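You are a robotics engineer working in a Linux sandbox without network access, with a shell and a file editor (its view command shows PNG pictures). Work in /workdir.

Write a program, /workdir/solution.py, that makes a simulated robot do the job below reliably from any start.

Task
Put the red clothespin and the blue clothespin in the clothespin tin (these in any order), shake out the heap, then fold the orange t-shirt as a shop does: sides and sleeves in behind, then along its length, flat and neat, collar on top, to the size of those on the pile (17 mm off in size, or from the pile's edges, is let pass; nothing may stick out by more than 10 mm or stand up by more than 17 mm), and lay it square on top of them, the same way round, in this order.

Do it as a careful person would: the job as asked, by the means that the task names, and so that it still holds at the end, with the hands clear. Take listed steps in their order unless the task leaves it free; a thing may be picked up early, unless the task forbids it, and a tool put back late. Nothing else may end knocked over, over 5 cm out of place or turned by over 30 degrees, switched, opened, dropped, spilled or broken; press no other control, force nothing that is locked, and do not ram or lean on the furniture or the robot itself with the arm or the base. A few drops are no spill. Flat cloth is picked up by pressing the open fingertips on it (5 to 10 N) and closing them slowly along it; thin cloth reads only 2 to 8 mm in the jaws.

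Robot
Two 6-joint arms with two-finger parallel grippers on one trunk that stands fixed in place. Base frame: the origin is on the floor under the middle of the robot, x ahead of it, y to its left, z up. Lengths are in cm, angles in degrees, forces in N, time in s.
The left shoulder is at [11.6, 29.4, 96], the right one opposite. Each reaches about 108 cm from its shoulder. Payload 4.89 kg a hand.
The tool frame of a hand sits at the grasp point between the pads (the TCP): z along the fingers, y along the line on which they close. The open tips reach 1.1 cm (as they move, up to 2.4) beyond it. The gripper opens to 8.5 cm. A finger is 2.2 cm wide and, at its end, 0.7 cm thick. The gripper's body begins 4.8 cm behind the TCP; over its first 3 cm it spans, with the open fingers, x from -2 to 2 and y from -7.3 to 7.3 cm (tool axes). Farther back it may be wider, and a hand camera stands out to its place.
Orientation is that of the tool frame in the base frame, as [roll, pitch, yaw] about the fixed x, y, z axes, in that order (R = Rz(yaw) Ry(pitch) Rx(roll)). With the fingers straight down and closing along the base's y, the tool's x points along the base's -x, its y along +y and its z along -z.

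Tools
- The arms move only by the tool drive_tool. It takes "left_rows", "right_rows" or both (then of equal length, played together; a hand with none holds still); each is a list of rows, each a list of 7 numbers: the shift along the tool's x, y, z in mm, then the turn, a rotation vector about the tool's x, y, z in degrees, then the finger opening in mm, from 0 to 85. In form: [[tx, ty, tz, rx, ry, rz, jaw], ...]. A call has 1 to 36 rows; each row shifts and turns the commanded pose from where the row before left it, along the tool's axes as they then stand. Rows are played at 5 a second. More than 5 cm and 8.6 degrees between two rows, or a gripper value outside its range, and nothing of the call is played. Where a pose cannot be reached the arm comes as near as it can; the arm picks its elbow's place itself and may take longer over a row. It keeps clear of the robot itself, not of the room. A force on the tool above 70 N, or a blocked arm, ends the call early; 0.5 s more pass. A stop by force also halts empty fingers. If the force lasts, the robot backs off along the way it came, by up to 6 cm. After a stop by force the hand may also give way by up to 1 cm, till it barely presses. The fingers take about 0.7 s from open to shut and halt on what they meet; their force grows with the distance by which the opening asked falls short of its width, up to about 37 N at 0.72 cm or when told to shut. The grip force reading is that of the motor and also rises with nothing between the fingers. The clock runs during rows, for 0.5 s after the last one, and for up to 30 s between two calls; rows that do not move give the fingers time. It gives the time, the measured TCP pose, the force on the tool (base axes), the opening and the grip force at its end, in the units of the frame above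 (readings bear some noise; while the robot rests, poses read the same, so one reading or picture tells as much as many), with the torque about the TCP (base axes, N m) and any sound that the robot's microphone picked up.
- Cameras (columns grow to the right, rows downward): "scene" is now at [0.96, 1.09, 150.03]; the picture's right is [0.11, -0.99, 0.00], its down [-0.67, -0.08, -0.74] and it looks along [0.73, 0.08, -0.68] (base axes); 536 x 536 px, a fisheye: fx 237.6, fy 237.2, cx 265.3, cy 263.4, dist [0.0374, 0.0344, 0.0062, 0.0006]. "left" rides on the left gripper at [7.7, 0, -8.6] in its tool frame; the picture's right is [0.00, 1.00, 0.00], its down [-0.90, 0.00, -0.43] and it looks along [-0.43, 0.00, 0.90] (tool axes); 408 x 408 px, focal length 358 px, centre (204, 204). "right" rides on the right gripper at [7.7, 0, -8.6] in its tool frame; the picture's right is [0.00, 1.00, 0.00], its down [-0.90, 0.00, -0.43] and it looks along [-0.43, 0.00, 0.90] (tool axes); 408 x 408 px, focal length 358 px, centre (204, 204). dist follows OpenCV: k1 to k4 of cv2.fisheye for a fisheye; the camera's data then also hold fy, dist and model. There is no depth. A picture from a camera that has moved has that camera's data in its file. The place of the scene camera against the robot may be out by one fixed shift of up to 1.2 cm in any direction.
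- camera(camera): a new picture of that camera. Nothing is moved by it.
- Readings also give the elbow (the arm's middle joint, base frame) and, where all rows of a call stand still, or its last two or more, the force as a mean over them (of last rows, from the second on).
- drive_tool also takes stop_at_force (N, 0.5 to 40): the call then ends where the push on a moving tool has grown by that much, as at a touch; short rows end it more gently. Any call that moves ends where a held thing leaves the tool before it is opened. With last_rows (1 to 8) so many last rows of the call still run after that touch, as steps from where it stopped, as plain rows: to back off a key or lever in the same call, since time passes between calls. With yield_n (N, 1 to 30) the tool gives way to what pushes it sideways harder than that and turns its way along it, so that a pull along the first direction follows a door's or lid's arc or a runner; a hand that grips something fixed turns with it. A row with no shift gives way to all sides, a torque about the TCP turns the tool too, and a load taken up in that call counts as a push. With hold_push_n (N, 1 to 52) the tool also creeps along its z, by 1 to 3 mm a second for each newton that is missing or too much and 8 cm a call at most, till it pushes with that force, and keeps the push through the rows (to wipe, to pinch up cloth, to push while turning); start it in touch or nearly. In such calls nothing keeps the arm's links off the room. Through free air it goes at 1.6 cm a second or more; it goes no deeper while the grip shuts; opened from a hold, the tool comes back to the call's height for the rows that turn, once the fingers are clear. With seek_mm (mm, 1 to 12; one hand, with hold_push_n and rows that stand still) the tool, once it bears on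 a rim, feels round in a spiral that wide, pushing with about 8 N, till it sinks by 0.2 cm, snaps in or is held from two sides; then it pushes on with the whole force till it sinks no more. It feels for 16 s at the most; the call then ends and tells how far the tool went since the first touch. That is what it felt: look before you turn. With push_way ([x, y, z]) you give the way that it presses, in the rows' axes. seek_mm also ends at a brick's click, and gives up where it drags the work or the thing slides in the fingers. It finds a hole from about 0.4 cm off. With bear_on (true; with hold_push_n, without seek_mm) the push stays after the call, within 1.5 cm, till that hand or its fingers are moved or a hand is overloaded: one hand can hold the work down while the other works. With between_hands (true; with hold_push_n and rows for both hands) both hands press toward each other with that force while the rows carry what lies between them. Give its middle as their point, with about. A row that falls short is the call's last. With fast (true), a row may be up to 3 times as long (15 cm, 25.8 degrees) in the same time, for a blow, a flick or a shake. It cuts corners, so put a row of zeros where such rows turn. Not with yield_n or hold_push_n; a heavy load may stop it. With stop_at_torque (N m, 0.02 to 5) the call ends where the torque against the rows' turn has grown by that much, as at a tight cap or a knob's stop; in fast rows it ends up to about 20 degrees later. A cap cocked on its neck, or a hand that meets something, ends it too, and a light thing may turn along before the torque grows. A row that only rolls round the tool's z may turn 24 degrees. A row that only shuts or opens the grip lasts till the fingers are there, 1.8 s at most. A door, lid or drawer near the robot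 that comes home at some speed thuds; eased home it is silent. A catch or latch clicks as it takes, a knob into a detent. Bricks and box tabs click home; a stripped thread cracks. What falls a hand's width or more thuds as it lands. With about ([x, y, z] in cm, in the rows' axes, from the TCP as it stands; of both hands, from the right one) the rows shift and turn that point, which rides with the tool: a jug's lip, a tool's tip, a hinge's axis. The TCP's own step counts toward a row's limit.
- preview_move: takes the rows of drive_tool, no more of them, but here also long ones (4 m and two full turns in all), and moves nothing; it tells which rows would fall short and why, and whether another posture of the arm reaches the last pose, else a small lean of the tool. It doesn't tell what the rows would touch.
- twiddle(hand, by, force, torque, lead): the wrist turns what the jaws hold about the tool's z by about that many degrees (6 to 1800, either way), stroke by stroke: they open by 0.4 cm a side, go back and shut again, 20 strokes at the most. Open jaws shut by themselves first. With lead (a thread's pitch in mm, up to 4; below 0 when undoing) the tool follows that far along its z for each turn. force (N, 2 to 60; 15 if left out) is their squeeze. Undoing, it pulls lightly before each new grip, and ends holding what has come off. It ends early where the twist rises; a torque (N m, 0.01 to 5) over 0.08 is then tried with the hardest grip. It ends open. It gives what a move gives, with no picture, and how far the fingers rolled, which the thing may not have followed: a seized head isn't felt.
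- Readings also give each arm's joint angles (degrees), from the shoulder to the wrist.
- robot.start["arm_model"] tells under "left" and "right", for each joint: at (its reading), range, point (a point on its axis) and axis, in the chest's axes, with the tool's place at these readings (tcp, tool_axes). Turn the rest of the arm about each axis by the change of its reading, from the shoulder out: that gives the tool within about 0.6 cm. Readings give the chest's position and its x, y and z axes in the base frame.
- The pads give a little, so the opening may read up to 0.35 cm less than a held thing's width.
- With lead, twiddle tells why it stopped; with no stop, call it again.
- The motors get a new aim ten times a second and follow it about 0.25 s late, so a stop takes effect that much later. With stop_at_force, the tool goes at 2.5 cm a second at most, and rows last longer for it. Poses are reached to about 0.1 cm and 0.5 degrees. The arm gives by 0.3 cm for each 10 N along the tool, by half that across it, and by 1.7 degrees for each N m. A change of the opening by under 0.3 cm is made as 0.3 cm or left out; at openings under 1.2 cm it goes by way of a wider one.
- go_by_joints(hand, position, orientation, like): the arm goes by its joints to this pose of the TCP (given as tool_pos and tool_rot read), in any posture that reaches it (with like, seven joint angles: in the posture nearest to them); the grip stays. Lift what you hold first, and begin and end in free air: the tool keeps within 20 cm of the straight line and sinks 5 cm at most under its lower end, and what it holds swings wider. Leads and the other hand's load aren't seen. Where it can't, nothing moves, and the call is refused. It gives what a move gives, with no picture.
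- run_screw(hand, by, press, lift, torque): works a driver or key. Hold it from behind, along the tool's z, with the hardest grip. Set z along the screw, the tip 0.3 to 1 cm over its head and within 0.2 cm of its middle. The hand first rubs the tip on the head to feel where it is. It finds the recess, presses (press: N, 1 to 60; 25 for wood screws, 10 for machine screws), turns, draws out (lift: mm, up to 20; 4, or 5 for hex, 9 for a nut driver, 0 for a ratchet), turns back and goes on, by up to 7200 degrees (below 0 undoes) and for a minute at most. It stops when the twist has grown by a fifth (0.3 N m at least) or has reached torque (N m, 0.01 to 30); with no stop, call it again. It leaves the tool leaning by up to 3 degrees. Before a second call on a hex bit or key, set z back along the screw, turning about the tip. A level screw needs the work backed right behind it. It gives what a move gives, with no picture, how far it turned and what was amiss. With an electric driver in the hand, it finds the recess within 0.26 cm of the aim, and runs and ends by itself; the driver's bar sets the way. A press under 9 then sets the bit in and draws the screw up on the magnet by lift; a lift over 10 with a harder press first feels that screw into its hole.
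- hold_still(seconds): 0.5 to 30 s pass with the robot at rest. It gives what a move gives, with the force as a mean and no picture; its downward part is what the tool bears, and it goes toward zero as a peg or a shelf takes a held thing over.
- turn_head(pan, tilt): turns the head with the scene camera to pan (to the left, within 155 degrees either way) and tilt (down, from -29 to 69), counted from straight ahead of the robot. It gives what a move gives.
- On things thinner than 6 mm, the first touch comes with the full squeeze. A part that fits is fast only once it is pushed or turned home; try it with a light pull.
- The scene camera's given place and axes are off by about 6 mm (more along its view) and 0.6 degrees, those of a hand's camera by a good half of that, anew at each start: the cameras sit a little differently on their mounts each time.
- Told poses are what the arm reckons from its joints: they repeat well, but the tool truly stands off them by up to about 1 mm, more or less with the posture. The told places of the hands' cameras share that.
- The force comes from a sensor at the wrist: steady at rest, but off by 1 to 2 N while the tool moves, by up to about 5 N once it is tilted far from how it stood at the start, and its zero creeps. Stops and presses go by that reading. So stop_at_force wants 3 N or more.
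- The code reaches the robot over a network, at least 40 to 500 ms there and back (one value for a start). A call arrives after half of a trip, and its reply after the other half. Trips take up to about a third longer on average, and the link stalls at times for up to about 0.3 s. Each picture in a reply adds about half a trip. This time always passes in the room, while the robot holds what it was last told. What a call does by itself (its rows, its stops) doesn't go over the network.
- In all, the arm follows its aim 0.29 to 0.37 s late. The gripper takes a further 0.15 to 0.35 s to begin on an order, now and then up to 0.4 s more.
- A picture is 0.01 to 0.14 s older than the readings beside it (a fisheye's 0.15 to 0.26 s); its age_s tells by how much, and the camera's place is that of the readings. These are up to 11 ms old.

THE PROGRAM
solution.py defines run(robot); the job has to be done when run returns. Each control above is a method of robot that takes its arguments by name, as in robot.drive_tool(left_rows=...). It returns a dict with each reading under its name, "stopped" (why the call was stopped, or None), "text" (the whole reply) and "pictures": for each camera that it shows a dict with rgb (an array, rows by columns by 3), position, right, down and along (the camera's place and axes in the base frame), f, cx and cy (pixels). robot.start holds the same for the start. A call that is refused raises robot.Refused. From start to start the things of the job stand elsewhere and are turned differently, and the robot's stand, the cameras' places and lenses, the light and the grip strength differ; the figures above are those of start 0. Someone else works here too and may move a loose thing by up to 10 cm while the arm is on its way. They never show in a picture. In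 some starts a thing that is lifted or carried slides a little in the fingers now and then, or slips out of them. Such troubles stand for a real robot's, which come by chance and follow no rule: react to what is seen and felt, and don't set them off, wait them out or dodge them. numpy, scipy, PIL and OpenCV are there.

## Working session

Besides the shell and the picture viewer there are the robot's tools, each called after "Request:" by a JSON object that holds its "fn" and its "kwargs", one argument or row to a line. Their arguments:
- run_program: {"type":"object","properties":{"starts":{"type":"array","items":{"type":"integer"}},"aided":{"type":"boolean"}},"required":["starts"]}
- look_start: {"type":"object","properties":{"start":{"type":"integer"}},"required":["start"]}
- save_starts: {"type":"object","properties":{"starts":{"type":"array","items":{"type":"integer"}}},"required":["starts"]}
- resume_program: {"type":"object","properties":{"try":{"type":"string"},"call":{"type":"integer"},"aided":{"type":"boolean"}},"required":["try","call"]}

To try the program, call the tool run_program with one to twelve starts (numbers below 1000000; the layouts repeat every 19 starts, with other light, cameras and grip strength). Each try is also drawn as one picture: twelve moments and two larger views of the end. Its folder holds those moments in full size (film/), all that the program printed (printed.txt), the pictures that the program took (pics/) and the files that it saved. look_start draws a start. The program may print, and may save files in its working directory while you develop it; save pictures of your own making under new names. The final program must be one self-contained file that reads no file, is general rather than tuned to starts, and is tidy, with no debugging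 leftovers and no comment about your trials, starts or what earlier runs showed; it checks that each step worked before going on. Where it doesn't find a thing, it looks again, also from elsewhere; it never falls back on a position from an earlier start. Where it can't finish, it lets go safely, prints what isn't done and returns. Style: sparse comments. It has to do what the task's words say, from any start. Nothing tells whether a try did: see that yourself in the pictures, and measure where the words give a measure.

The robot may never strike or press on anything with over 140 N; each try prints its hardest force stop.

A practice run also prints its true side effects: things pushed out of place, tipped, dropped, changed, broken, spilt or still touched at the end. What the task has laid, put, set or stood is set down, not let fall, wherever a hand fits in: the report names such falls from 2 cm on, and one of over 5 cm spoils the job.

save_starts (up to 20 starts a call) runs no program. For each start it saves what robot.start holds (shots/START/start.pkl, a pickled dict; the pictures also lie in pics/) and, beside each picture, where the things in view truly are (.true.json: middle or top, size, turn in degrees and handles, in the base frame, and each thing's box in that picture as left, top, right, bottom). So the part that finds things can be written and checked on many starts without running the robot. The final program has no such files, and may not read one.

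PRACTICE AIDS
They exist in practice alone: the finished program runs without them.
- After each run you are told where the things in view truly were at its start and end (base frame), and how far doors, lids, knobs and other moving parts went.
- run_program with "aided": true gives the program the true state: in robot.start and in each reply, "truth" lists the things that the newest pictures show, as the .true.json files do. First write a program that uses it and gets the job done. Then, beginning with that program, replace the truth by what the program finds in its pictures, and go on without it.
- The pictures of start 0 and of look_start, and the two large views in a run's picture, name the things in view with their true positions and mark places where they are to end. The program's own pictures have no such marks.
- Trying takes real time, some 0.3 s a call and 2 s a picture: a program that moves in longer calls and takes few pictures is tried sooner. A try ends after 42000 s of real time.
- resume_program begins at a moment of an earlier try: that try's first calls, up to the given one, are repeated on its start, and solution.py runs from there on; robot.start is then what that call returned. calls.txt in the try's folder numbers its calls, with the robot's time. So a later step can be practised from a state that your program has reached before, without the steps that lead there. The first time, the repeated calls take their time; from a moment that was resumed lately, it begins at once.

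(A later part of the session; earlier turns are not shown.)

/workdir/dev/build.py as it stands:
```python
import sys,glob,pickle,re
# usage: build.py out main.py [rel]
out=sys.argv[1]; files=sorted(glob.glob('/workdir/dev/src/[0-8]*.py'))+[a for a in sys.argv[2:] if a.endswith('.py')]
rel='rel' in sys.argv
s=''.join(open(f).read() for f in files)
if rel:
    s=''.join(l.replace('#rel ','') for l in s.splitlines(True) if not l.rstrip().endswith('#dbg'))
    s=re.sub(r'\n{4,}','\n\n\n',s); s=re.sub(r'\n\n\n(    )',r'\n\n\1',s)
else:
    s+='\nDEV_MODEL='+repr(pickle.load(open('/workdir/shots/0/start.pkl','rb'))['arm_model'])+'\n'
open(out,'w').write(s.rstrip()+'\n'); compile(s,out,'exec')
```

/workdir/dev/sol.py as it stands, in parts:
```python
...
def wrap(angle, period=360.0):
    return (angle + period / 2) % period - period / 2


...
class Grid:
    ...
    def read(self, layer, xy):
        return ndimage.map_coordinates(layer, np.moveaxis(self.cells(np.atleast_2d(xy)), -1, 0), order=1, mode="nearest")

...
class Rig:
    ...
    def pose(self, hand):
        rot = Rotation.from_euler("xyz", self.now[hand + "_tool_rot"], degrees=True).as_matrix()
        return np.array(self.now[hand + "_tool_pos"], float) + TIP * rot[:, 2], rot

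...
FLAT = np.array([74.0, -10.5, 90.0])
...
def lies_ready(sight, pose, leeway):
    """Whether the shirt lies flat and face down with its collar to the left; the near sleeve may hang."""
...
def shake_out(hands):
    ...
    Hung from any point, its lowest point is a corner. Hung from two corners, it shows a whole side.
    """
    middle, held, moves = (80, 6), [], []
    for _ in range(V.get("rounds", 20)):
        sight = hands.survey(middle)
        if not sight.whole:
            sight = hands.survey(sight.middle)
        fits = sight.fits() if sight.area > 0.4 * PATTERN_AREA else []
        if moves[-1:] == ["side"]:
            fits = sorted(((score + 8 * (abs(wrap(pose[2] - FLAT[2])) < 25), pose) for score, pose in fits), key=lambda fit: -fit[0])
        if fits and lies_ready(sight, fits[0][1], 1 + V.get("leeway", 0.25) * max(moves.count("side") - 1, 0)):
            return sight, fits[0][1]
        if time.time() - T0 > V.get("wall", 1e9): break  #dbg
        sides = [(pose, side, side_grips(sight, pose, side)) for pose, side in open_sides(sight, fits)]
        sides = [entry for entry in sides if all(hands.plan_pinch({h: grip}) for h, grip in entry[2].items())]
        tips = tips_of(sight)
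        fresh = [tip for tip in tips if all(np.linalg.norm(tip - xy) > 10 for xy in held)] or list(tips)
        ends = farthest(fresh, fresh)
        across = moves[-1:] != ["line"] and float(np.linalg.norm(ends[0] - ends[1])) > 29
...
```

```bash
cd /workdir/dev; cat src/40_unfold.py
```

```text
FLAT = np.array([74.0, -10.5, 90.0])
TOP_EDGE = unit(SHOULDER - CUFF)


def on_side(point, side):
    return np.asarray(point) * [1, side]


def inset(sight, xy, depth):
    """The place nearest to xy that lies so deep inside the cloth's edge."""
    inner = sight.grid.xy[np.abs(sight.depth - depth) < 0.15]
    inner = inner[inner[:, 0] > TABLE[0] + 1.8]
    return inner[np.argmin(np.linalg.norm(inner - xy, axis=1))]


def tip_grip(sight, tip):
    """A pinch across a tip of the cloth."""
    inward = unit(sight.points[np.linalg.norm(sight.points - tip, axis=1) < 5].mean(0) - tip)
    return inset(sight, tip + 1.8 * inward, 1.2), heading(inward) + 90


def side_grips(sight, pose, side):
    """Pinches on one side of the shirt: the left hand's at the sleeve's end, the right hand's at the hem."""
    edge = on_side(local(sight.edge, pose), side)
    grips = {}
    for hand, corner, along, outward in (("left", CUFF, TOP_EDGE, (0.1, 1)), ("right", HEM, np.array([1.0, 0]), (-0.8, 0.6))):
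        found = edge[np.argmin(np.linalg.norm(edge - corner - 5 * np.array(outward), axis=1))]
        xy = inset(sight, placed(on_side(found + (V.get("along", 2.0) if hand == "left" else 2.0) * along, side), pose), V.get("inset", 1.4))
        grips[hand] = (xy, pose[2] + heading(on_side(along, side)) + 90)
    return grips


def lay_in_line(hands, hand, height):
    """Lets the shirt hang from one hand and lays it along the table's edge, lowest point first."""
    yaw = yaw_of(hands.pose(hand)[1])
    start, end = ((72, -8), (68, 47)) if hand == "left" else ((70, 28), (66, -12))
    top = hands.leaning(hand, above(start, height), yaw)
    routes, idle = {hand: [(hands.tip(hand) + 4 * UP,), top]}, OTHER[hand]
    if not hands.clear(routes, margin=8):
        hands.move({idle: [(hands.tip(idle) + 4 * UP,), hands.rest(idle)]})
    hands.carry(routes)
    hands.shake({hand: top[0]})
    hands.carry({hand: [hands.leaning(hand, above(end, 2), yaw)]})
    hands.let_go([hand], smooth=False)


def take_two(hands, grips):
    """Pinches with both hands; gives their yaws once the line between them runs across the robot."""
    line = grips["left"][0] - grips["right"][0]
    twist = wrap(90 - heading(line))
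    wishes = {h: (*grips[h], -60 * SIDE[h] - twist) for h in HANDS}
    poses = hands.plan_pinch(wishes) if abs(twist) < 125 else None
    if poses:
        hands.pinch(poses, V.get("opening", 26))
    else:
        poses = {h: (hands.plan_pinch({h: wishes[h]}) or {}).get(h) for h in HANDS}
        if None in poses.values():
            raise Trouble("the t-shirt is out of reach")
        hands.travel({"left": hands.rest("left")})
        hands.pinch({"right": poses["right"]})
        radius = max(0.9 * np.linalg.norm(line), 27)
        arc = [grips["left"][0] - radius * way(heading(line) + share * twist) for share in (0.25, 0.5, 0.75, 1)]
        yaw = yaw_of(poses["right"][1])
        hands.carry({"right": [(hands.tip("right") + 6 * UP,)] + [hands.leaning("right", above((np.clip(x, 55, 95), y), 9), yaw) for x, y in arc]})
        hands.pinch({"left": poses["left"]}, opening=36)
    return {h: yaw_of(poses[h][1]) + twist for h in HANDS}


def hang_from_two(hands, yaws, x, height, tilt=0.0):
    """Lifts the shirt by both hands, pulls it straight and shakes it; gives the distance of the hands."""
    line = hands.tip("left") - hands.tip("right")
    span, middle = np.linalg.norm(line), (hands.tip("left") + hands.tip("right"))[:2] / 2
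    start = {h: yaw_of(hands.pose(h)[1]) for h in HANDS}

    def at(hand, share, apart):
        level, rise = way(share * tilt)
        arm = SIDE[hand] * apart / 2 * np.r_[level * way(heading(line) + share * wrap(90 - heading(line))), rise]
        return above(middle + share * ((x, 7) - middle), 4 + share * (height - 4)) + arm

    routes = {h: [(hands.tip(h) + 4 * UP,)] for h in HANDS}
    for h in HANDS:
        routes[h] += [hands.leaning(h, at(h, u, span), start[h] + u * (yaws[h] - start[h])) for u in (0.33, 0.67)]
        routes[h].append((at(h, 1, span), hands.leaning(h, at(h, 1, span) + [2, 0, 2], yaws[h])[1]))
    hands.carry(routes)
    span = hands.pull_taut()
    print("SPAN", span)  #dbg
    hands.shake({h: at(h, 1, span - 0.5) for h in HANDS})
    hands.look("scene")  #dbg
    return span


def spread(hands, grips):
    """Shakes the shirt out between both hands and lays it toward the robot."""
    yaws = take_two(hands, grips)
    span = hang_from_two(hands, yaws, 96, 36)
    hands.carry({h: [hands.leaning(h, above((62, 10 + SIDE[h] * span / 2), 1.5), yaws[h])] for h in HANDS})
    hands.let_go(HANDS, smooth=False)


def lay_sideways(hands, grips, side):
    """Shakes the shirt out by one side and lays it face down, collar to the left."""
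    yaws = take_two(hands, grips)
    tilt = V.get("tilt", 15)
    span = hang_from_two(hands, yaws, *((90, 45) if side > 0 else (48, 42)), tilt)
    length, lead = span * way(tilt)
    routes = {}
    for h, y, ahead in (("left", FLAT[1] + 2 + length, lead), ("right", FLAT[1] + 2, 0)):
        x = FLAT[0] - side * (15 + ahead)
        if side > 0:
            path = [(FLAT[0] + 28, 42 + ahead), (FLAT[0] + 17, 33 + ahead), (x + ahead, 1 + ahead), (x, 1)]
        else:
            path = [(50, 4 + ahead), (60 + ahead, 3), (x - 3, 3), (x, 1)]
        routes[h] = [hands.leaning(h, above((along, y), height), yaws[h] + tilt * side) for along, height in path]
    hands.carry(routes, step=4.8)
    hands.let_go(HANDS, smooth=side < 0 and V.get("smooth", True))


def matched(sight, pose, start, end, side):
    """The share of a stretch of the pattern's outline that the cloth's edge follows."""
    distance = sight.misfit(pose)[0]
    points = on_side(SEAM, side)
    between = np.linalg.norm(points - start, axis=1) + np.linalg.norm(points - end, axis=1) < np.linalg.norm(end - start) + 0.3
    return np.mean(distance[between] < 1.3)


def open_sides(sight, fits):
    """Sides of the shirt that can be told by a flat sleeve or by the hem, as (pose, side), best first."""
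    sides = []
    for score, pose in fits[:6]:
        beyond = sight.beyond(pose)
        hem = min(matched(sight, pose, on_side(HEM, -1), HEM, 1), max(matched(sight, pose, HEM, HEM + (12, 0), side) for side in (1, -1)))
        for side in (1, -1):
            cuff, top = matched(sight, pose, CUFF_LOW, CUFF, side), matched(sight, pose, CUFF, COLLAR_BASE, side)
            corner, pit, sleeve = sight.grid.read(sight.depth, placed(on_side([HEM, ARMPIT + (-4.5, 1.5), CUFF], side), pose))
            by_sleeve = min(cuff, top) > 0.35 and score + 20 * (cuff + top) > 64 and corner > -10 and pit < -0.6 and beyond < 60
            by_hem = hem > 0.78 and score > max(28, fits[0][0] - 4) and beyond < 110 and sleeve > -10
            by_body = score > max(48, fits[0][0] - 1) and sight.area > 0.72 * PATTERN_AREA
            print("   side", round(score), pose.round(), side, "cuff %.2f top %.2f hem %.2f corner %.1f pit %.1f sleeve %.1f beyond %.0f" % (cuff, top, hem, corner, pit, sleeve, beyond), by_sleeve, by_hem, by_body) if cuff + top > 0.8 or hem > 0.7 or score == fits[0][0] else 0  #dbg
            if by_sleeve or by_hem or by_body:
                sides.append((score + 20 * (cuff + top + by_sleeve) + (corner + sleeve) / 2, pose, side))
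    return [(pose, side) for _, pose, side in sorted(sides, key=lambda entry: -entry[0])]


def face_up(sight):
    return len(sight.ink) * sight.grid.cell ** 2 > 1.0


def lies_ready(sight, pose, leeway):
    """Whether the shirt lies flat and face down with its collar to the left; the near sleeve may hang."""
    outline = placed(SEAM, pose)
    misses = np.abs(sight.grid.read(sight.depth, outline))
    at_neck = misses[(SEAM[:, 0] > SHOULDER[0]) & (np.abs(SEAM[:, 1]) < 11)].max()
    all_round = misses[outline[:, 0] > TABLE[0] + 1].mean()
    print("   ready?", pose.round(1), "neck %.1f mean %.2f" % (at_neck, all_round), face_up(sight))  #dbg
    placed_well = abs(wrap(pose[2] - FLAT[2])) < 20 and np.abs(placed((20, 0), pose) - placed((20, 0), FLAT)).max() < 7
    return placed_well and not face_up(sight) and at_neck < 1.5 * leeway and all_round < leeway


def tips_of(sight):
    """The corners of the outline's hull."""
    return cv2.approxPolyDP(cv2.convexHull(sight.edge.astype(np.float32)), 1.5, True)[:, 0].astype(float)


def farthest(some, others):
    """The two points that lie farthest apart, the left one first."""
    return sorted(max(itertools.product(some, others), key=lambda pair: np.linalg.norm(pair[0] - pair[1])), key=lambda xy: -xy[1])


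def put_down(hands):
    """Lays whatever the hands still hold on the table and opens them."""
    holding = [h for h in HANDS if hands.holds(h)]
    if len(holding) == 1:
        with contextlib.suppress(Trouble):
            return lay_in_line(hands, holding[0], 52 if holding[0] == "left" else 42)
    if holding:
        middle = np.mean([hands.tip(h)[:2] for h in holding], 0)
        hands.move({h: [hands.leaning(h, above(hands.tip(h)[:2] - middle + (84, 8), z), yaw_of(hands.pose(h)[1])) for z in (12, 3)] for h in holding})
        hands.let_go(holding, smooth=False)


def shake_out(hands):
    """Works the shirt open until it lies ready for folding; gives its sight and pose.

    Hung from any point, its lowest point is a corner. Hung from two corners, it shows a whole side.
    """
    middle, held, moves = (80, 6), [], []
    for _ in range(V.get("rounds", 20)):
        sight = hands.survey(middle)
        if not sight.whole:
            sight = hands.survey(sight.middle)
        fits = sight.fits() if sight.area > 0.4 * PATTERN_AREA else []
        if fits and lies_ready(sight, fits[0][1], 1 + V.get("leeway", 0.25) * max(moves.count("side") - 1, 0)):
            return sight, fits[0][1]
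        if time.time() - T0 > V.get("wall", 1e9): break  #dbg
        sides = [(pose, side, side_grips(sight, pose, side)) for pose, side in open_sides(sight, fits)]
        sides = [entry for entry in sides if all(hands.plan_pinch({h: grip}) for h, grip in entry[2].items())]
        tips = tips_of(sight)
        fresh = [tip for tip in tips if all(np.linalg.norm(tip - xy) > 10 for xy in held)] or list(tips)
        ends = farthest(fresh, fresh)
        across = moves[-1:] != ["line"] and float(np.linalg.norm(ends[0] - ends[1])) > 29
        ends = ends if across else farthest(fresh, tips)
        grips = {h: tip_grip(sight, end) for h, end in zip(HANDS, ends)}
        wide = (across or np.linalg.norm(ends[0] - ends[1]) > 34) and all(hands.plan_pinch({h: grips[h]}) for h in HANDS)
        try:
            if sides and moves[-4:] != ["side"] * 4:
                pose, side, grips = sides[0]
                moves.append("side")
                show(hands, sight, pose, grips.values(), "side %d up %d" % (side, face_up(sight)))  #dbg
                lay_sideways(hands, grips, -side if face_up(sight) else side)
            elif wide and len(moves) > 1 and moves[-2 - across:] != ["spread"] * (2 + across):
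                moves.append("spread")
                show(hands, sight, None, grips.values(), "spread")  #dbg
                spread(hands, grips)
            else:
                origin = held or [sight.middle]
                fresh.sort(key=lambda tip: -min(np.linalg.norm(tip - xy) for xy in origin))
                grips = next(filter(hands.plan_pinch, ({h: tip_grip(sight, tip)} for h in HANDS for tip in fresh)), None)
                if grips is None:
                    break
                moves.append("line")
                show(hands, sight, None, grips.values(), "line")  #dbg
                hands.pinch(hands.plan_pinch(grips), opening=V.get("opening", 26))
                hand = next(iter(grips))
                lay_in_line(hands, hand, 54 if hand == "left" else 42)
            held = [hands.tip(h)[:2] for h in grips]
        except Trouble as trouble:
            print("Taking hold anew:", trouble)
            put_down(hands)
            held = []
        middle = (70, 22) if moves[-1] == "line" else (78, 10)
    raise Trouble("the t-shirt did not come to lie open")
```

```bash
cd /workdir/dev; cat src/50_fold.py src/60_stack.py e5.py devmain.py
```

```text
STRIP_X = 83.0
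FOLD_OPENING = 22.0
SIZE_LIMIT = 1.4


def fold_over(hands, grips, shifts, crease, inward, level, loop):
    """Pinches an edge with both hands, draws it out by the shifts and lays it over the crease.

    The fingers let go at the height `level`; `loop` is the length that the bend takes up.
    """
    for poses in itertools.islice(hands.pinch_plans(grips), 0, 120, 8):
        wishes, pinched = {}, {}
        for hand, (tip, rot) in poses.items():
            follow = V.get("fold_opening", FOLD_OPENING) / 20 * rot[:, 1] * np.clip(2 * rot[:2, 1] @ inward, -1, 1)
            start = grips[hand][0] + follow[:2] + shifts[hand]
            reach = (crease - start) @ inward - loop / 2
            arc = [way(angle) for angle in (0, 50, 90, 130, 180)]
            shares = [(1 - cos) / 2 for cos, _ in arc]
            heights = [max(1 + share * (level - 1), min(0.7 * reach, 9) * sin) for share, (_, sin) in zip(shares, arc)]
            places = [tip + follow + UP] + [above(start + 2 * share * reach * inward, z) for share, z in zip(shares, heights)]
            places += [places[-1] + np.r_[run * inward, rise] for run, rise in ((3, 0.3), (3.5, 5))]
            leans = [lean_of(rot) + share * (-V.get("fold_lean", 35) * inward - lean_of(rot)) for share in [0, *shares, 1, 1]]
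            wishes[hand] = [(place, yaw_of(rot), lean) for place, lean in zip(places, leans)]
            pinched[hand] = (tip + follow, rot)
        routes = hands.plan_route(pinched, wishes)
        if routes:
            break
    else:
        raise Trouble("the fold is out of reach")
    print("FOLD", {h: [(p.round(1).tolist(), lean_of(r).round().tolist(), round(yaw_of(r))) for p, r in routes[h]] for h in HANDS})  #dbg
    hands.pinch(poses, V.get("fold_opening", FOLD_OPENING), inward)
    for deeper in (0.4, 0.8):
        missed = {h: (tip + deeper * np.r_[inward, 0], rot) for h, (tip, rot) in poses.items() if not hands.holds(h)}
        if missed:
            hands.pinch(missed, FOLD_OPENING + 6, inward)
    if not all(hands.holds(h) for h in HANDS):
        hands.let_go(HANDS, smooth=False)
        raise Trouble("the cloth is not in the fingers")
    hands.carry({h: routes[h][:-2] for h in HANDS}, step=3)
    hands.look("left"); hands.look("right")  #dbg
    hands.move({h: [(hands.tip(h) + np.r_[run * inward, 0], None, 18) for run in (0.1, 0.2, 0.6)] + routes[h][-2:] for h in HANDS}, step=2.5)


def corner_near(sight, pose, corner, outward):
    """Where the cloth has the pattern's corner, in the pose's axes."""
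    edge = local(sight.edge, pose)
    return edge[np.argmin(np.linalg.norm(edge - corner - 5 * unit(outward), axis=1))]


def fold_side(hands, sight, pose, side, strip, width, drag=0.0):
    """Folds one side in, with its sleeve, along the edge of the strip that is to be left."""
    inward, grips, shifts = -side * square_to(way(strip[2])), {}, {}
    depth = V.get("fold_inset", 1.4)
    for hand, corner, outward, within in (("left", CUFF, (0.1, 1), (-0.3, -depth - 0.7)), ("right", HEM, (-1, 1), (1.5, -depth))):
        found = corner_near(sight, pose, on_side(corner, side), on_side(outward, side))
        due = placed(on_side(corner, side), pose)
        short = (due - placed(found, pose)) * (due[0] > TABLE[0] + 0.5)
        grips[hand] = (inset(sight, placed(found + on_side(within, side), pose), depth), heading(inward), -90 * SIDE[hand])
        shifts[hand] = short * np.clip(np.linalg.norm(short) - 0.8, 0, 1) - drag * inward
        print("   corner", hand, found.round(1))  #dbg
    show(hands, sight, pose, grips.values(), "fold %d" % side)  #dbg
    fold_over(hands, grips, shifts, placed((20, side * width / 2), strip), inward, 2.0 + 0.2 * side, 0.8)


def along_edge(sight, pose, side, offset):
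    """The pose moved so that a folded side runs `offset` from its middle."""
    slope, across = side_line(sight.edge, pose, side, 4, 37)
    pose = np.r_[placed((0, across), pose), pose[2] + np.degrees(np.arctan(slope))]
    return np.r_[placed((0, -side * offset), pose), pose[2]]


def fold_sides(hands, sight, pose, width):
    """Folds both sides in; gives the heading of the strip that is left."""
    drag = max(STRIP_X - placed((25, 0), pose)[0], 0)
    strip = np.r_[placed((0, -drag), pose), pose[2]]
    fold_side(hands, sight, pose, -1, strip, width, drag)
    sight = hands.survey((80, 10))
    pose = sight.refined(strip)
    strip = along_edge(sight, pose, -1, width / 2)
    off = local(placed([(0, 0), (COLLAR[0], 0)], strip), pose)[:, 1]
    print("FAR EDGE off", off.round(1).tolist(), pose.round(1))  #dbg
    if np.abs(off).max() > V.get("limit", 2.5):
        raise Trouble("the first side lies askew")
    fold_side(hands, sight, pose, 1, strip, width)
    return strip[2]


def fold_length(hands, angle, length, width):
    """Lays the hem over onto the shoulders; gives the pose of the packet (middle of the fold, heading to the collar)."""
    sight = hands.survey((80, 10), 38, 0.5)
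    strip, long, wide = squared(sight.edge, angle)
    print("STRIP", strip.round(1), long, wide, [np.round(side_line(sight.edge, strip, s, 4, 37), 3) for s in (1, -1)])  #dbg
    if abs(wide - width) > V.get("limit", SIZE_LIMIT + 0.8):
        raise Trouble("the sides are not folded to size")
    strip[:2] = placed((long - COLLAR[0], 0), strip)
    grips, shifts = {}, {}
    for hand, side in zip(HANDS, (-1, 1)):
        found = corner_near(sight, strip, (0, side * wide / 2), (-1, side))
        xy = inset(sight, placed(found + (1.5, -1.5 * side), strip), V.get("fold_inset", 1.4))
        grips[hand] = (xy, strip[2] - side * V.get("hem_closing", 40), -45 * side)
        shifts[hand] = -max(found[0] - 0.6, 0) * way(strip[2])
    show(hands, sight, strip, grips.values(), "length")  #dbg
    fold_over(hands, grips, shifts, placed((COLLAR[0] - length, 0), strip), way(strip[2]), 3.0, 1.6)
    sight = hands.survey((80, 20), 34, 0.7)
    packet, long, wide = squared(sight.edge, strip[2])
    show(hands, sight, None, (), "packet %.1f x %.1f" % (long, wide))  #dbg
    if max(abs(long - length), abs(wide - width)) > V.get("limit", SIZE_LIMIT + 0.5):
        raise Trouble("the t-shirt is not folded to size")
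    return sight, packet, long, wide


BOARD = np.array([28.0, 24.0])
LAYING_Y = -17.0
TAKE_OPENING = 36.0
BITE = 2.7


def look_down(hands, xy, aside=0.0):
    """A picture from the right hand's camera over a place on the pile."""
    tip = above(xy + (0, aside), 33) + [min(82 - xy[0], 1), 0, 0]
    tip, rot = next(hands.leans("right", tip, 0, np.array([-20.0, 0])))[1]
    hands.travel({"right": (tip, rot, 85)})
    return hands.look("right")


def see_pile(hands, middle=None):
    """The pose (middle, heading to the collar), length and width of the pile's top shirt, from right above it."""
    for _ in range(4):
        if middle is None:
            pose, length, _ = search(hands, find_pile, "pile", ["right"])
            middle = placed((length / 2, 0), pose)
        found, aimed, middle = find_pile(look_down(hands, middle)), middle, None
        if found is not None:
            pose, length, width = found
            middle = placed((length / 2, 0), pose)
            if np.linalg.norm(middle - aimed) < 3 and 14 < width < length < 30:
                print("PILE", middle.round(2), round(pose[2], 1), round(length, 1), round(width, 1), hands.truth.get("folded blue t-shirt"))  #dbg
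                return np.r_[middle, pose[2]], length, width
    raise Trouble("the pile is not where it seemed")


def push_board(hands, board, goal):
    """Slides the pile's board to a pose, with two fingertips at the edge that faces away from it."""
    shift = local(goal[:2], board)
    ahead = np.sign(shift) * (np.abs(shift) == np.abs(shift).max())
    contact = np.clip(-shift * abs(ahead @ BOARD) / 2 / (ahead @ shift), -7, 7) * (ahead == 0) - ahead * (BOARD / 2 + 1.1)
    start, end = placed(contact - 1.6 * ahead, board), placed(contact, goal)
    yaw = wrap(board[2] + heading(ahead))
    yaw = yaw if abs(yaw) < MAX_YAW - 15 else wrap(yaw + 180)
    lean = max((lean_of(hands.leaning("right", above(xy), yaw)[1]) @ way(yaw) for xy in (start, end)), key=abs)
    rots = [fingers_down(yaw + turned, lean) for turned in (0, np.clip(wrap(goal[2] - board[2]), -abs(ahead @ shift), abs(ahead @ shift)))]
    level = heel(rots[0])[2] - 0.35
    hands.travel({"right": (above(start, 10), rots[0], 60), "left": hands.rest("left")})
    hands.go("right", above(start, level), step=0.5, stop_at_force=6)
    if hands.tip("right")[2] < TABLE_Z + level + 0.45:
        hands.go("right", above(placed(contact, board), level), step=1)
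        hands.go("right", above(end, level), rots[1], step=1.5)
    back = hands.tip("right")[:2] - 2 * unit(end - start)
    hands.move({"right": [(above(back, 1),), (above(back, 12),)]})


def on_fold(middle, facing, half, pitch, splays):
    """Poses of both hands on the packet's fold; the tips pitch toward where its face looks, and splay toward each other."""
    frame = turn(UP, facing) @ turn([0, -1, 0], pitch)
    return {h: (middle + SIDE[h] * half * frame[:, 1], frame @ fingers_down(-90 * SIDE[h], splay)) for h, splay in zip(HANDS, splays)}


def plan_take(hands, packet, half):
    """Poses from which the outer fingers slide along the table into the packet's fold, and their splays."""
    opening = V.get("take", TAKE_OPENING)
    middle = above(placed((opening / 20 - 0.8, 0), packet))
    for splays in ((left, apart - left) for apart in (30, 33, 36, 27) for left in range(6, -18, -2)):
        poses = on_fold(middle, packet[2] - 180, half, -V.get("take_lean", 22), splays)
        poses = {h: (tip + heel(rot) / 2 + (heel(rot)[2] / 2 + abs(rot[2, 1]) * (opening / 20 + 0.7)) * UP, rot) for h, (tip, rot) in poses.items()}
        if hands.clear({h: [(tip + (0.3, 0, -0.5),), (tip + 8 * UP,)] for h, (tip, _) in poses.items()}, poses, 3.2):
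            return poses, np.array(splays, float)
    raise Trouble("the folded t-shirt is out of reach")


def laying_route(packet, pile, long, half, splays, pitch, tuck):
    """Waypoints from the packet's place to over the pile, and on until it lies there."""
    end, droop = placed((BITE - long / 2, 0), pile), pitch / 22
    over, height = placed((long / 2 - droop + V.get("beyond", 1.0), 0), pile), PILE_HEIGHT + long - BITE - droop / 2
    start, facing = placed((long / 2, 0), packet), packet[2] - 180
    steps = [on_fold(above(placed((BITE + 1, 0), packet), 4), facing, half, -20, splays), on_fold(above(start, long - 4), facing + 4, half, 0, splays)]
    for share in (0.35, 0.7, 1):
        middle = above(start + share * (over - start), height + 3 - 1.5 * share)
        steps.append(on_fold(middle, facing + share * (pile[2] - facing), half, np.sqrt(share) * pitch, splays + tuck))
    for ahead, up in ((1, 1), (0.7, 0.8), (0.3, 0.45), (0.05, 0.15), (0, 0)):
        middle = above(end + ahead * (over - end), PILE_HEIGHT + 1.8 + up * (height - PILE_HEIGHT - 1.8))
        steps.append(on_fold(middle, pile[2], half, pitch + (1 - up) * (60 - pitch), splays + tuck))
    return {h: [step[h] for step in steps] for h in HANDS}


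def lay_on_pile(hands, packet, long, wide, pile):
    """Lets the packet hang from its fold, and draws it onto the pile collar first, so that it turns face up."""
    half, opening = wide / 2 - V.get("within", 4.0), V.get("take", TAKE_OPENING)
    poses, splays = plan_take(hands, packet, half)
    for more in range(8):
        routes = laying_route(packet, pile, long, half, splays, V.get("pitch", 40) + 4 * more, V.get("tuck", 4) + 2 * more)
        if hands.clear(routes, poses, 2.5):
            break
    else:
        raise Trouble("the pile is out of reach")
    print("LAY", more, splays, {h: [(p.round(1).tolist(), lean_of(r).round().tolist(), round(yaw_of(r))) for p, r in routes[h]] for h in HANDS})  #dbg
    hands.hover(poses, opening)
    hands.move({h: [(tip + z * UP,) for z in (4.2, 2, 0.8, 0.2)] for h, (tip, _) in poses.items()})
    hands.look("left"); hands.look("right")  #dbg
    hands.stroke({h: hands.pressed(h, 4) for h in HANDS}, opening * np.array([1, 0.85, 0.7, 0.55, 0.4, 0, 0, 0]), way(packet[2]), 11)
    hands.look("left"); hands.look("right")  #dbg
    if not all(hands.holds(h) for h in HANDS):
        hands.let_go(HANDS, smooth=False)
        raise Trouble("the folded t-shirt is not in the fingers")
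    hands.carry({h: routes[h][:5] for h in HANDS}, step=4)
    hands.look("scene"); hands.look("left"); hands.look("right")  #dbg
    hands.carry({h: routes[h][5:] for h in HANDS}, step=2.5)
    hands.look("left"); hands.look("right")  #dbg
    away = [(0, 0.1), (0, 0.3), (0, 0.5), (4.5, 0.8), (7, 5)]
    hands.move({h: [(hands.tip(h) + np.r_[-run * way(pile[2]), rise], None, 10 * hands.width(h) + 14) for run, rise in away] for h in HANDS}, step=2)


def see_stack(hands, pile):
    """The pose (middle, heading to the collar), length and width of the t-shirt on the pile."""
    sight = Sight([look_down(hands, pile[:2], aside) for aside in (4, -4)], PILE_HEIGHT + 0.8)
    laid, long, wide = squared(sight.edge, pile[2])
    show(hands, sight, None, (), "stack %.1f x %.1f" % (long, wide))  #dbg
    return np.r_[placed((long / 2, 0), laid), laid[2]], long, wide


def corners(pose, length, width):
    return placed([(u * length / 2, v * width / 2) for u in (-1, 1) for v in (1, -1)], pose)


def draw_near(hands, pile):
    """Slides the pile to where both hands reach over it; gives its pose there."""
    angle = min(pile[2], 14)
    goal = np.array([np.clip(pile[0] - (LAYING_Y - pile[1]) * np.tan(np.radians(pile[2] + angle) / 2), 76, 82.5), LAYING_Y, angle])
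    for _ in range(4):
        if np.abs(pile - goal)[:2].max() < 2.5:
            break
        push_board(hands, pile, goal)
        pile = see_pile(hands, goal[:2])[0]
    return pile


def stack(hands, packet, long, wide):
    """Lays the folded t-shirt on the pile, and leaves the pile where it stood."""
    home, length, width = see_pile(hands)
    pile = draw_near(hands, home)
    lay_on_pile(hands, packet, long, wide, pile)
    laid, long, wide = see_stack(hands, pile)
    misses = local(corners(laid, long, wide), pile) - corners(np.zeros(3), length, width)
    print("MISSES", misses.round(1).tolist())  #dbg
    offset = np.r_[local(pile[:2], laid), pile[2] - laid[2]]
    for _ in range(4):
        if np.abs(pile - home)[:2].max() < 1.0:
            break
        push_board(hands, pile, home)
        laid = see_stack(hands, home)[0]
        pile = np.r_[placed(offset[:2], laid), laid[2] + offset[2]]
        print("BACK", pile.round(1), home.round(1), hands.truth.get("folded blue t-shirt"))  #dbg
    return np.abs(misses).max()


VARIANTS = [
    dict(within=4), dict(within=5, tuck=0, tilt=8), dict(within=2.5, along=5),
    dict(within=4, take_lean=35, opening=22, hem_closing=0), dict(within=5, tilt=8, along=5, fold_opening=26), dict(within=3, tuck=14, take=44),
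    dict(within=4, pitch=60, hem_closing=70), dict(within=5, take=44, tilt=8, fold_lean=50), dict(within=3, along=4, take_lean=12),
    dict(within=4, opening=22, fold_lean=20), dict(within=5, take_lean=35, tilt=12, along=4), dict(within=4, take=30, fold_opening=26, smooth=False)]


def experiment(robot, k):
    V.update(dict(limit=4.0, leeway=0.5, wall=5200, rounds=10)); V.update(VARIANTS[k % 12]); print(V)
    h = Hands(robot)
    if not getattr(robot, "skip_pins", False):
        calibrate(h)
        try:
            stow_pins(h)
        except Trouble as t:
            print("PINS FAILED", t)
    sight, pose = shake_out(h)
    angle = fold_sides(h, sight, pose, 18.0)
    sight, packet, long, wide = fold_length(h, angle, 22.8, 18.0)
    return stack(h, packet, long, wide)

import sys, traceback
STARTS=[[51.56, 47.58, 108.7], [48.02, 35.55, 104.77], [46.96, 37.92, 108.81], [49.77, 42.37, 105.94], [44.55, 42.95, 105.82], [50.48, 53.3, 101.81], [60.03, 42.79, 105.07], [62.37, 47.93, 101.67], [62.48, 46.49, 103.58], [46.52, 39.58, 101.62], [54.48, 51.62, 110.63], [52.68, 53.24, 102.97], [57.72, 45.57, 107.72], [50.66, 42.48, 109.15], [60.19, 44.39, 104.46], [60.28, 47.09, 107.26], [51.66, 47.24, 103.86], [49.25, 50.39, 108.47], [44.63, 44.69, 105.59]]
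def run(robot):
    real=sys.stdout; sys.stdout=open('log.txt','w',buffering=1)
    k=int(np.argmin(np.linalg.norm(np.array(STARTS)-robot.start['left_tool_pos'],axis=1)))
    try:
        experiment(robot,k)
    except BaseException as e:
        traceback.print_exc(file=sys.stdout); print('EXC',repr(e)[:150],file=real)
    finally:
        sys.stdout.flush(); sys.stdout=real
```

```bash
cd /workdir; python3 - <<'E'
p='dev/src/40_unfold.py'
s=open(p).read()
s=s.replace("""        if fits and lies_ready(""","""        if moves[-1:] == ["side"]:
            fits = sorted(((score + 8 * (abs(wrap(pose[2] - FLAT[2])) < 25), pose) for score, pose in fits), key=lambda fit: -fit[0])
        if fits and lies_ready(""")
open(p,'w').write(s)
E
python3 dev/build.py solution.py dev/e5.py dev/devmain.py && python3 dev/build.py dev/sol.py && python3 -c "import ast;ast.parse(open('solution.py').read())" && (timeout 400 python3 dev/sim.py dev/e5.py "pins_done=True,bend=1.1" 1 2 2>&1 | tail -5)
```

```text
1 t220 busy133 real71 grips17 EXC Trouble('the t-shirt did not come to lie open') @shake_out []
2 t225 busy130 real73 grips16 EXC Trouble('the t-shirt did not come to lie open') @shake_out []
```

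Request:
{"fn": "run_program", "kwargs": {
  "starts": [0,1,2,3,4,5,6,7,8,9,10,11],
  "aided": true
}}

```text
start 0: the program ran to its end; ended at 162 s after 59 calls; force stops 0; side effects: kid tee on the floor; picture: runs/008_start0/film.png
truly, at the start (base frame, cm): red clothespin middle [65.4, 40.5, 74.7], turned -92.0 degrees; clothespin tin inside top [86.6, 44.8, 74.4], turned -106.0 degrees; blue clothespin middle [74.4, 38.4, 74.7], turned -90.0 degrees; orange t-shirt middle [85.5, 0.4, 76.8], its own corners (two of the hem, then the upper outer ends) [[86.4, -6.1, 74.2], [93.2, 0.1, 74.2], [94.5, 3.9, 74.1], [79.8, -7.0, 74.1]], the middle of its top edge [83.4, 10.4, 74.2], 20% lying open
truly, at the end (base frame, cm): red clothespin middle [63.2, 42.5, 74.7], turned -99.0 degrees; blue clothespin middle [74.7, 39.9, 74.7], turned -86.0 degrees; orange t-shirt middle [51.7, -29.1, 2.5], its own corners (two of the hem, then the upper outer ends) [[48.5, -39.0, 2.0], [47.8, -43.2, 0.6], [44.2, -21.7, 0.1], [65.8, -22.1, 0.4]], the middle of its top edge [55.2, -25.8, 0.2], 23% lying open
EXC Trouble('the t-shirt is not in view')

start 1: the program ran to its end; ended at 351 s after 149 calls; force stops 0; side effects: none; picture: runs/008_start1/film.png
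truly, at the start (base frame, cm): red clothespin middle [65.2, 38.8, 74.7], turned -89.0 degrees; blue clothespin middle [73.3, 38.9, 74.7], turned -107.0 degrees; orange t-shirt middle [85.8, 0.4, 76.8], its own corners (two of the hem, then the upper outer ends) [[88.5, -5.6, 74.2], [93.3, 2.2, 74.2], [93.5, 6.3, 74.1], [82.3, -8.2, 74.1]], the middle of its top edge [81.1, 9.5, 74.2], 20% lying open
truly, at the end (base frame, cm): red clothespin middle [61.8, 41.2, 74.7], turned -95.0 degrees; blue clothespin middle [74.6, 43.5, 74.7], turned -119.0 degrees; orange t-shirt middle [79.4, -35.7, 80.3], its own corners (two of the hem, then the upper outer ends) [[78.3, -26.8, 79.3], [84.3, -40.2, 79.8], [88.6, -32.6, 79.1], [85.9, -35.6, 80.1]], the middle of its top edge [91.7, -31.7, 78.4], 31% lying open; folded blue t-shirt middle [78.5, -35.3, 77.9], turned -71.0 degrees; folded yellow t-shirt middle [78.3, -34.8, 75.8], turned -73.0 degrees; laundry board middle [78.2, -35.1, 74.4], turned -72.0 degrees
truly, parts that move: brown carton back bottom flap turns from 90 (shut) to 0 (open) degrees: 0 at the start, 0 to 0 on the way, 0 at the end

start 2: the program ran to its end; ended at 260 s after 91 calls; force stops 0; side effects: kid tee is still touched; picture: runs/008_start2/film.png
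truly, at the start (base frame, cm): red clothespin middle [64.9, 39.4, 74.7], turned -85.0 degrees; blue clothespin middle [74.3, 40.0, 74.7], turned -98.0 degrees; orange t-shirt middle [86.5, 1.0, 76.8], its own corners (two of the hem, then the upper outer ends) [[92.6, -1.3, 74.2], [90.4, 7.6, 74.2], [87.6, 10.5, 74.1], [90.2, -7.6, 74.1]], the middle of its top edge [76.7, 3.9, 74.2], 20% lying open; folded blue t-shirt middle [76.0, -34.6, 77.9], turned -87.0 degrees; folded yellow t-shirt middle [76.0, -34.2, 75.8], turned -90.0 degrees; laundry board middle [75.7, -34.4, 74.4], turned -88.0 degrees
truly, at the end (base frame, cm): red clothespin middle [64.5, 40.5, 74.7], turned -99.0 degrees; clothespin tin inside top [90.8, 41.2, 74.4], turned -80.0 degrees; blue clothespin middle [75.7, 40.6, 74.7], turned -94.0 degrees; orange t-shirt middle [78.9, 13.0, 74.5], its own corners (two of the hem, then the upper outer ends) [[89.6, -8.9, 74.2], [61.1, -6.6, 75.0], [56.3, 27.3, 74.2], [97.0, 24.0, 75.1]], the middle of its top edge [78.6, 23.9, 74.2], 84% lying open; checked napkin middle [109.6, 37.2, 76.0], its own corners [[119.7, 38.9, 74.1], [115.1, 28.9, 74.1], [111.8, 33.9, 76.4], [103.1, 43.4, 74.1]], 25% lying open; clothespin tin middle [90.8, 41.2, 76.5], turned -80.0 degrees; folded yellow t-shirt middle [76.0, -34.2, 75.8], turned -90.0 degrees; laundry board middle [75.7, -34.4, 74.4], turned -88.0 degrees; folded blue t-shirt middle [76.0, -34.6, 77.9], turned -87.0 degrees
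EXC Trouble('the t-shirt did not come to lie open')

start 3: the program ran to its end; ended at 197 s after 70 calls; force stops 0; side effects: none; picture: runs/008_start3/film.png
truly, at the start (base frame, cm): red clothespin middle [65.0, 43.6, 74.7], turned -80.0 degrees; clothespin tin inside top [85.7, 40.6, 74.4], turned -93.0 degrees; blue clothespin middle [73.7, 40.5, 74.7], turned -93.0 degrees; orange t-shirt middle [85.9, 2.5, 76.8], its own corners (two of the hem, then the upper outer ends) [[87.8, 8.7, 74.2], [79.0, 5.9, 74.2], [76.3, 2.9, 74.1], [94.2, 6.8, 74.1]], the middle of its top edge [83.7, -7.5, 74.2], 20% lying open
truly, at the end (base frame, cm): red clothespin middle [65.0, 43.6, 74.7], turned -80.0 degrees; clothespin tin inside top [85.7, 40.6, 74.4], turned -93.0 degrees; blue clothespin middle [73.7, 40.5, 74.7], turned -93.0 degrees; orange t-shirt middle [71.1, -8.1, 77.2], its own corners (two of the hem, then the upper outer ends) [[81.6, -11.0, 74.3], [72.6, -2.8, 74.1], [74.5, -8.7, 74.1], [72.2, -16.2, 81.8]], the middle of its top edge [68.8, -12.4, 74.9], 18% lying open; folded blue t-shirt middle [86.6, -36.8, 77.9], turned -101.0 degrees; folded yellow t-shirt middle [86.4, -36.8, 75.8], turned -103.0 degrees; laundry board middle [86.3, -36.4, 74.4], turned -102.0 degrees
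EXC Trouble('the t-shirt did not come to lie open')

start 4: the program ran to its end; ended at 206 s after 85 calls; force stops 0; side effects: kid tee is still touched; picture: runs/008_start4/film.png
truly, at the start (base frame, cm): red clothespin middle [66.8, 41.5, 74.7], turned -82.0 degrees; blue clothespin middle [73.6, 39.5, 74.7], turned -97.0 degrees; orange t-shirt middle [86.0, 2.5, 76.8], its own corners (two of the hem, then the upper outer ends) [[88.3, 8.6, 74.2], [79.4, 6.4, 74.2], [76.4, 3.7, 74.1], [94.6, 6.2, 74.1]], the middle of its top edge [83.0, -7.3, 74.2], 20% lying open
truly, at the end (base frame, cm): red clothespin middle [64.3, 43.4, 74.7], turned -74.0 degrees; blue clothespin middle [73.6, 39.7, 74.7], turned -96.0 degrees; orange t-shirt middle [66.4, 15.0, 75.1], its own corners (two of the hem, then the upper outer ends) [[61.3, -12.4, 75.2], [68.6, 10.2, 74.1], [81.2, 28.2, 74.8], [77.5, 13.5, 75.0]], the middle of its top edge [61.0, 32.3, 75.6], 38% lying open; clothespin tin middle [90.6, 43.7, 76.5], turned -101.0 degrees; folded yellow t-shirt middle [84.5, -39.2, 75.8], turned -92.0 degrees; laundry board middle [84.3, -39.2, 74.4], turned -90.0 degrees; folded blue t-shirt middle [84.6, -39.5, 77.9], turned -89.0 degrees
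EXC Trouble('the t-shirt did not come to lie open')

start 5: the program ran to its end; ended at 350 s after 142 calls; force stops 0; side effects: none; picture: runs/008_start5/film.png
truly, at the start (base frame, cm): red clothespin middle [67.6, 41.4, 74.7], turned -91.0 degrees; blue clothespin middle [71.8, 37.8, 74.7], turned -87.0 degrees; orange t-shirt middle [85.4, 2.5, 76.8], its own corners (two of the hem, then the upper outer ends) [[83.9, 8.9, 74.2], [77.7, 2.2, 74.2], [76.8, -1.7, 74.1], [90.5, 10.3, 74.1]], the middle of its top edge [88.3, -7.2, 74.2], 20% lying open
truly, at the end (base frame, cm): red clothespin middle [66.0, 42.3, 74.7], turned -57.0 degrees; blue clothespin middle [73.1, 5.9, 74.7], turned -31.0 degrees; orange t-shirt middle [88.3, -39.1, 80.6], its own corners (two of the hem, then the upper outer ends) [[94.0, -36.3, 79.1], [90.2, -46.5, 79.7], [94.1, -40.4, 79.3], [96.8, -38.5, 79.1]], the middle of its top edge [100.5, -39.0, 78.5], 31% lying open; folded blue t-shirt middle [87.9, -39.1, 77.9], turned -89.0 degrees; folded yellow t-shirt middle [87.8, -38.8, 75.8], turned -91.0 degrees; laundry board middle [87.6, -38.8, 74.4], turned -90.0 degrees

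start 6: the program ran to its end; ended at 219 s after 81 calls; force stops 0; side effects: none; picture: runs/008_start6/film.png
truly, at the start (base frame, cm): red clothespin middle [67.1, 37.8, 74.7], turned -72.0 degrees; clothespin tin inside top [87.0, 43.4, 74.4], turned -87.0 degrees; blue clothespin middle [72.0, 39.0, 74.7], turned -91.0 degrees; orange t-shirt middle [85.4, 0.4, 76.8], its own corners (two of the hem, then the upper outer ends) [[85.9, -6.2, 74.2], [93.1, -0.5, 74.2], [94.6, 3.3, 74.1], [79.2, -6.5, 74.1]], the middle of its top edge [84.1, 10.5, 74.2], 20% lying open; clothespin tin middle [87.0, 43.4, 76.5], turned -87.0 degrees; folded blue t-shirt middle [87.2, -29.9, 77.9], turned -83.0 degrees
truly, at the end (base frame, cm): red clothespin middle [67.3, 40.2, 74.7], turned -54.0 degrees; clothespin tin inside top [87.0, 43.4, 74.4], turned -87.0 degrees; blue clothespin middle [71.7, 43.1, 74.7], turned -96.0 degrees; orange t-shirt middle [69.5, 12.0, 73.3], its own corners (two of the hem, then the upper outer ends) [[85.9, -4.5, 74.3], [56.7, -10.6, 74.0], [56.1, 21.6, 59.8], [90.2, 16.7, 74.1]], the middle of its top edge [68.3, 29.4, 74.2], 71% lying open
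EXC Trouble('the t-shirt did not come to lie open')

start 7: the program ran to its end; ended at 220 s after 83 calls; force stops 0; side effects: none; picture: runs/008_start7/film.png
truly, at the start (base frame, cm): red clothespin middle [66.1, 38.4, 74.7], turned -79.0 degrees; clothespin tin inside top [84.1, 44.1, 74.4], turned -65.0 degrees; blue clothespin middle [73.8, 40.4, 74.7], turned -89.0 degrees; orange t-shirt middle [85.5, 0.4, 76.8], its own corners (two of the hem, then the upper outer ends) [[86.0, -6.1, 74.2], [93.1, -0.4, 74.2], [94.6, 3.4, 74.1], [79.4, -6.6, 74.1]], the middle of its top edge [83.9, 10.5, 74.2], 20% lying open; clothespin tin middle [84.1, 44.1, 76.5], turned -65.0 degrees
truly, at the end (base frame, cm): red clothespin middle [65.2, 40.4, 74.7], turned -72.0 degrees; clothespin tin inside top [84.1, 44.1, 74.4], turned -65.0 degrees; blue clothespin middle [74.4, 41.5, 74.7], turned -79.0 degrees; orange t-shirt middle [74.2, 11.1, 73.9], its own corners (two of the hem, then the upper outer ends) [[61.4, -11.9, 74.2], [90.4, -9.2, 75.2], [95.0, 23.2, 74.4], [55.4, 18.2, 64.6]], the middle of its top edge [70.4, 29.0, 74.2], 88% lying open
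EXC Trouble('the t-shirt did not come to lie open')

start 8: the program ran to its end; ended at 226 s after 84 calls; force stops 0; side effects: none; picture: runs/008_start8/film.png
truly, at the start (base frame, cm): red clothespin middle [66.3, 40.5, 74.7], turned -99.0 degrees; clothespin tin inside top [90.9, 43.0, 74.4], turned -94.0 degrees; blue clothespin middle [72.8, 39.0, 74.7], turned -84.0 degrees; orange t-shirt middle [85.7, 2.5, 76.8], its own corners (two of the hem, then the upper outer ends) [[85.9, 9.1, 74.2], [78.1, 4.2, 74.2], [76.2, 0.6, 74.1], [92.6, 8.8, 74.1]], the middle of its top edge [86.0, -7.6, 74.2], 21% lying open; clothespin tin middle [90.9, 43.0, 76.5], turned -94.0 degrees
truly, at the end (base frame, cm): red clothespin middle [64.3, 41.2, 74.7], turned -73.0 degrees; clothespin tin inside top [90.9, 43.0, 74.4], turned -94.0 degrees; blue clothespin middle [73.3, 38.7, 74.7], turned -87.0 degrees; orange t-shirt middle [70.0, 13.9, 74.6], its own corners (two of the hem, then the upper outer ends) [[79.1, 9.1, 74.6], [59.0, -11.8, 74.9], [89.4, 3.6, 75.0], [64.5, 35.7, 75.1]], the middle of its top edge [79.2, 27.6, 74.2], 60% lying open
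EXC Trouble('the t-shirt did not come to lie open')

start 9: the program ran to its end; ended at 388 s after 158 calls; force stops 0; side effects: none; picture: runs/008_start9/film.png
truly, at the start (base frame, cm): red clothespin middle [66.1, 42.3, 74.7], turned -66.0 degrees; blue clothespin middle [74.2, 38.4, 74.7], turned -92.0 degrees; orange t-shirt middle [84.6, 2.1, 76.8], its own corners (two of the hem, then the upper outer ends) [[78.7, 5.0, 74.2], [80.0, -4.1, 74.2], [82.4, -7.3, 74.1], [81.8, 10.9, 74.1]], the middle of its top edge [94.0, -1.9, 74.2], 20% lying open
truly, at the end (base frame, cm): red clothespin middle [65.6, 40.9, 74.7], turned -53.0 degrees; blue clothespin middle [74.2, 38.4, 74.7], turned -91.0 degrees; orange t-shirt middle [81.5, -42.6, 80.1], its own corners (two of the hem, then the upper outer ends) [[87.7, -34.4, 78.0], [79.9, -53.0, 78.1], [84.7, -51.2, 79.1], [88.8, -41.6, 80.0]], the middle of its top edge [91.0, -42.2, 79.2], 34% lying open; folded blue t-shirt middle [79.9, -42.8, 77.9], turned -101.0 degrees; folded yellow t-shirt middle [79.7, -42.8, 75.8], turned -103.0 degrees; laundry board middle [79.7, -42.4, 74.4], turned -102.0 degrees; clothespin tin middle [88.4, 44.3, 76.5], turned -113.0 degrees
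truly, parts that move: brown carton back bottom flap turns from 90 (shut) to 0 (open) degrees: 0 at the start, 0 to 0 on the way, 0 at the end

start 10: the program ran to its end; ended at 242 s after 93 calls; force stops 0; side effects: none; picture: runs/008_start10/film.png
truly, at the start (base frame, cm): red clothespin middle [68.2, 43.9, 74.7], turned -79.0 degrees; clothespin tin inside top [87.2, 45.6, 74.4], turned -113.0 degrees; blue clothespin middle [74.8, 38.3, 74.7], turned -85.0 degrees; orange t-shirt middle [85.3, 0.4, 76.8], its own corners (two of the hem, then the upper outer ends) [[85.1, -6.2, 74.2], [92.9, -1.3, 74.2], [94.8, 2.3, 74.1], [78.4, -5.8, 74.1]], the middle of its top edge [85.0, 10.6, 74.2], 20% lying open
truly, at the end (base frame, cm): red clothespin middle [65.4, 39.9, 74.7], turned -6.0 degrees; blue clothespin middle [74.8, 38.3, 74.7], turned -85.0 degrees; orange t-shirt middle [72.2, 10.6, 74.1], its own corners (two of the hem, then the upper outer ends) [[80.6, -9.8, 74.2], [56.4, -9.2, 72.7], [55.1, 19.2, 65.4], [96.3, 20.4, 75.0]], the middle of its top edge [73.1, 13.1, 74.6], 70% lying open
EXC Trouble('the t-shirt did not come to lie open')

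start 11: the program ran to its end; ended at 241 s after 81 calls; force stops 0; side effects: none; picture: runs/008_start11/film.png
truly, at the start (base frame, cm): red clothespin middle [66.3, 43.8, 74.7], turned -116.0 degrees; blue clothespin middle [72.5, 40.6, 74.7], turned -86.0 degrees; orange t-shirt middle [86.3, 0.7, 76.8], its own corners (two of the hem, then the upper outer ends) [[91.5, -3.3, 74.2], [92.0, 5.9, 74.2], [90.2, 9.5, 74.1], [87.4, -8.5, 74.1]], the middle of its top edge [77.8, 6.3, 74.2], 21% lying open
truly, at the end (base frame, cm): red clothespin middle [64.6, 46.7, 74.7], turned -106.0 degrees; clothespin tin inside top [89.6, 39.4, 74.4], turned -85.0 degrees; blue clothespin middle [73.8, 41.5, 74.7], turned -71.0 degrees; orange t-shirt middle [71.2, 10.9, 74.5], its own corners (two of the hem, then the upper outer ends) [[92.6, 24.7, 74.2], [90.7, -5.0, 74.2], [61.7, -12.7, 74.9], [63.3, 35.7, 74.5]], the middle of its top edge [70.2, 11.0, 75.1], 74% lying open
EXC Trouble('the t-shirt did not come to lie open')
```

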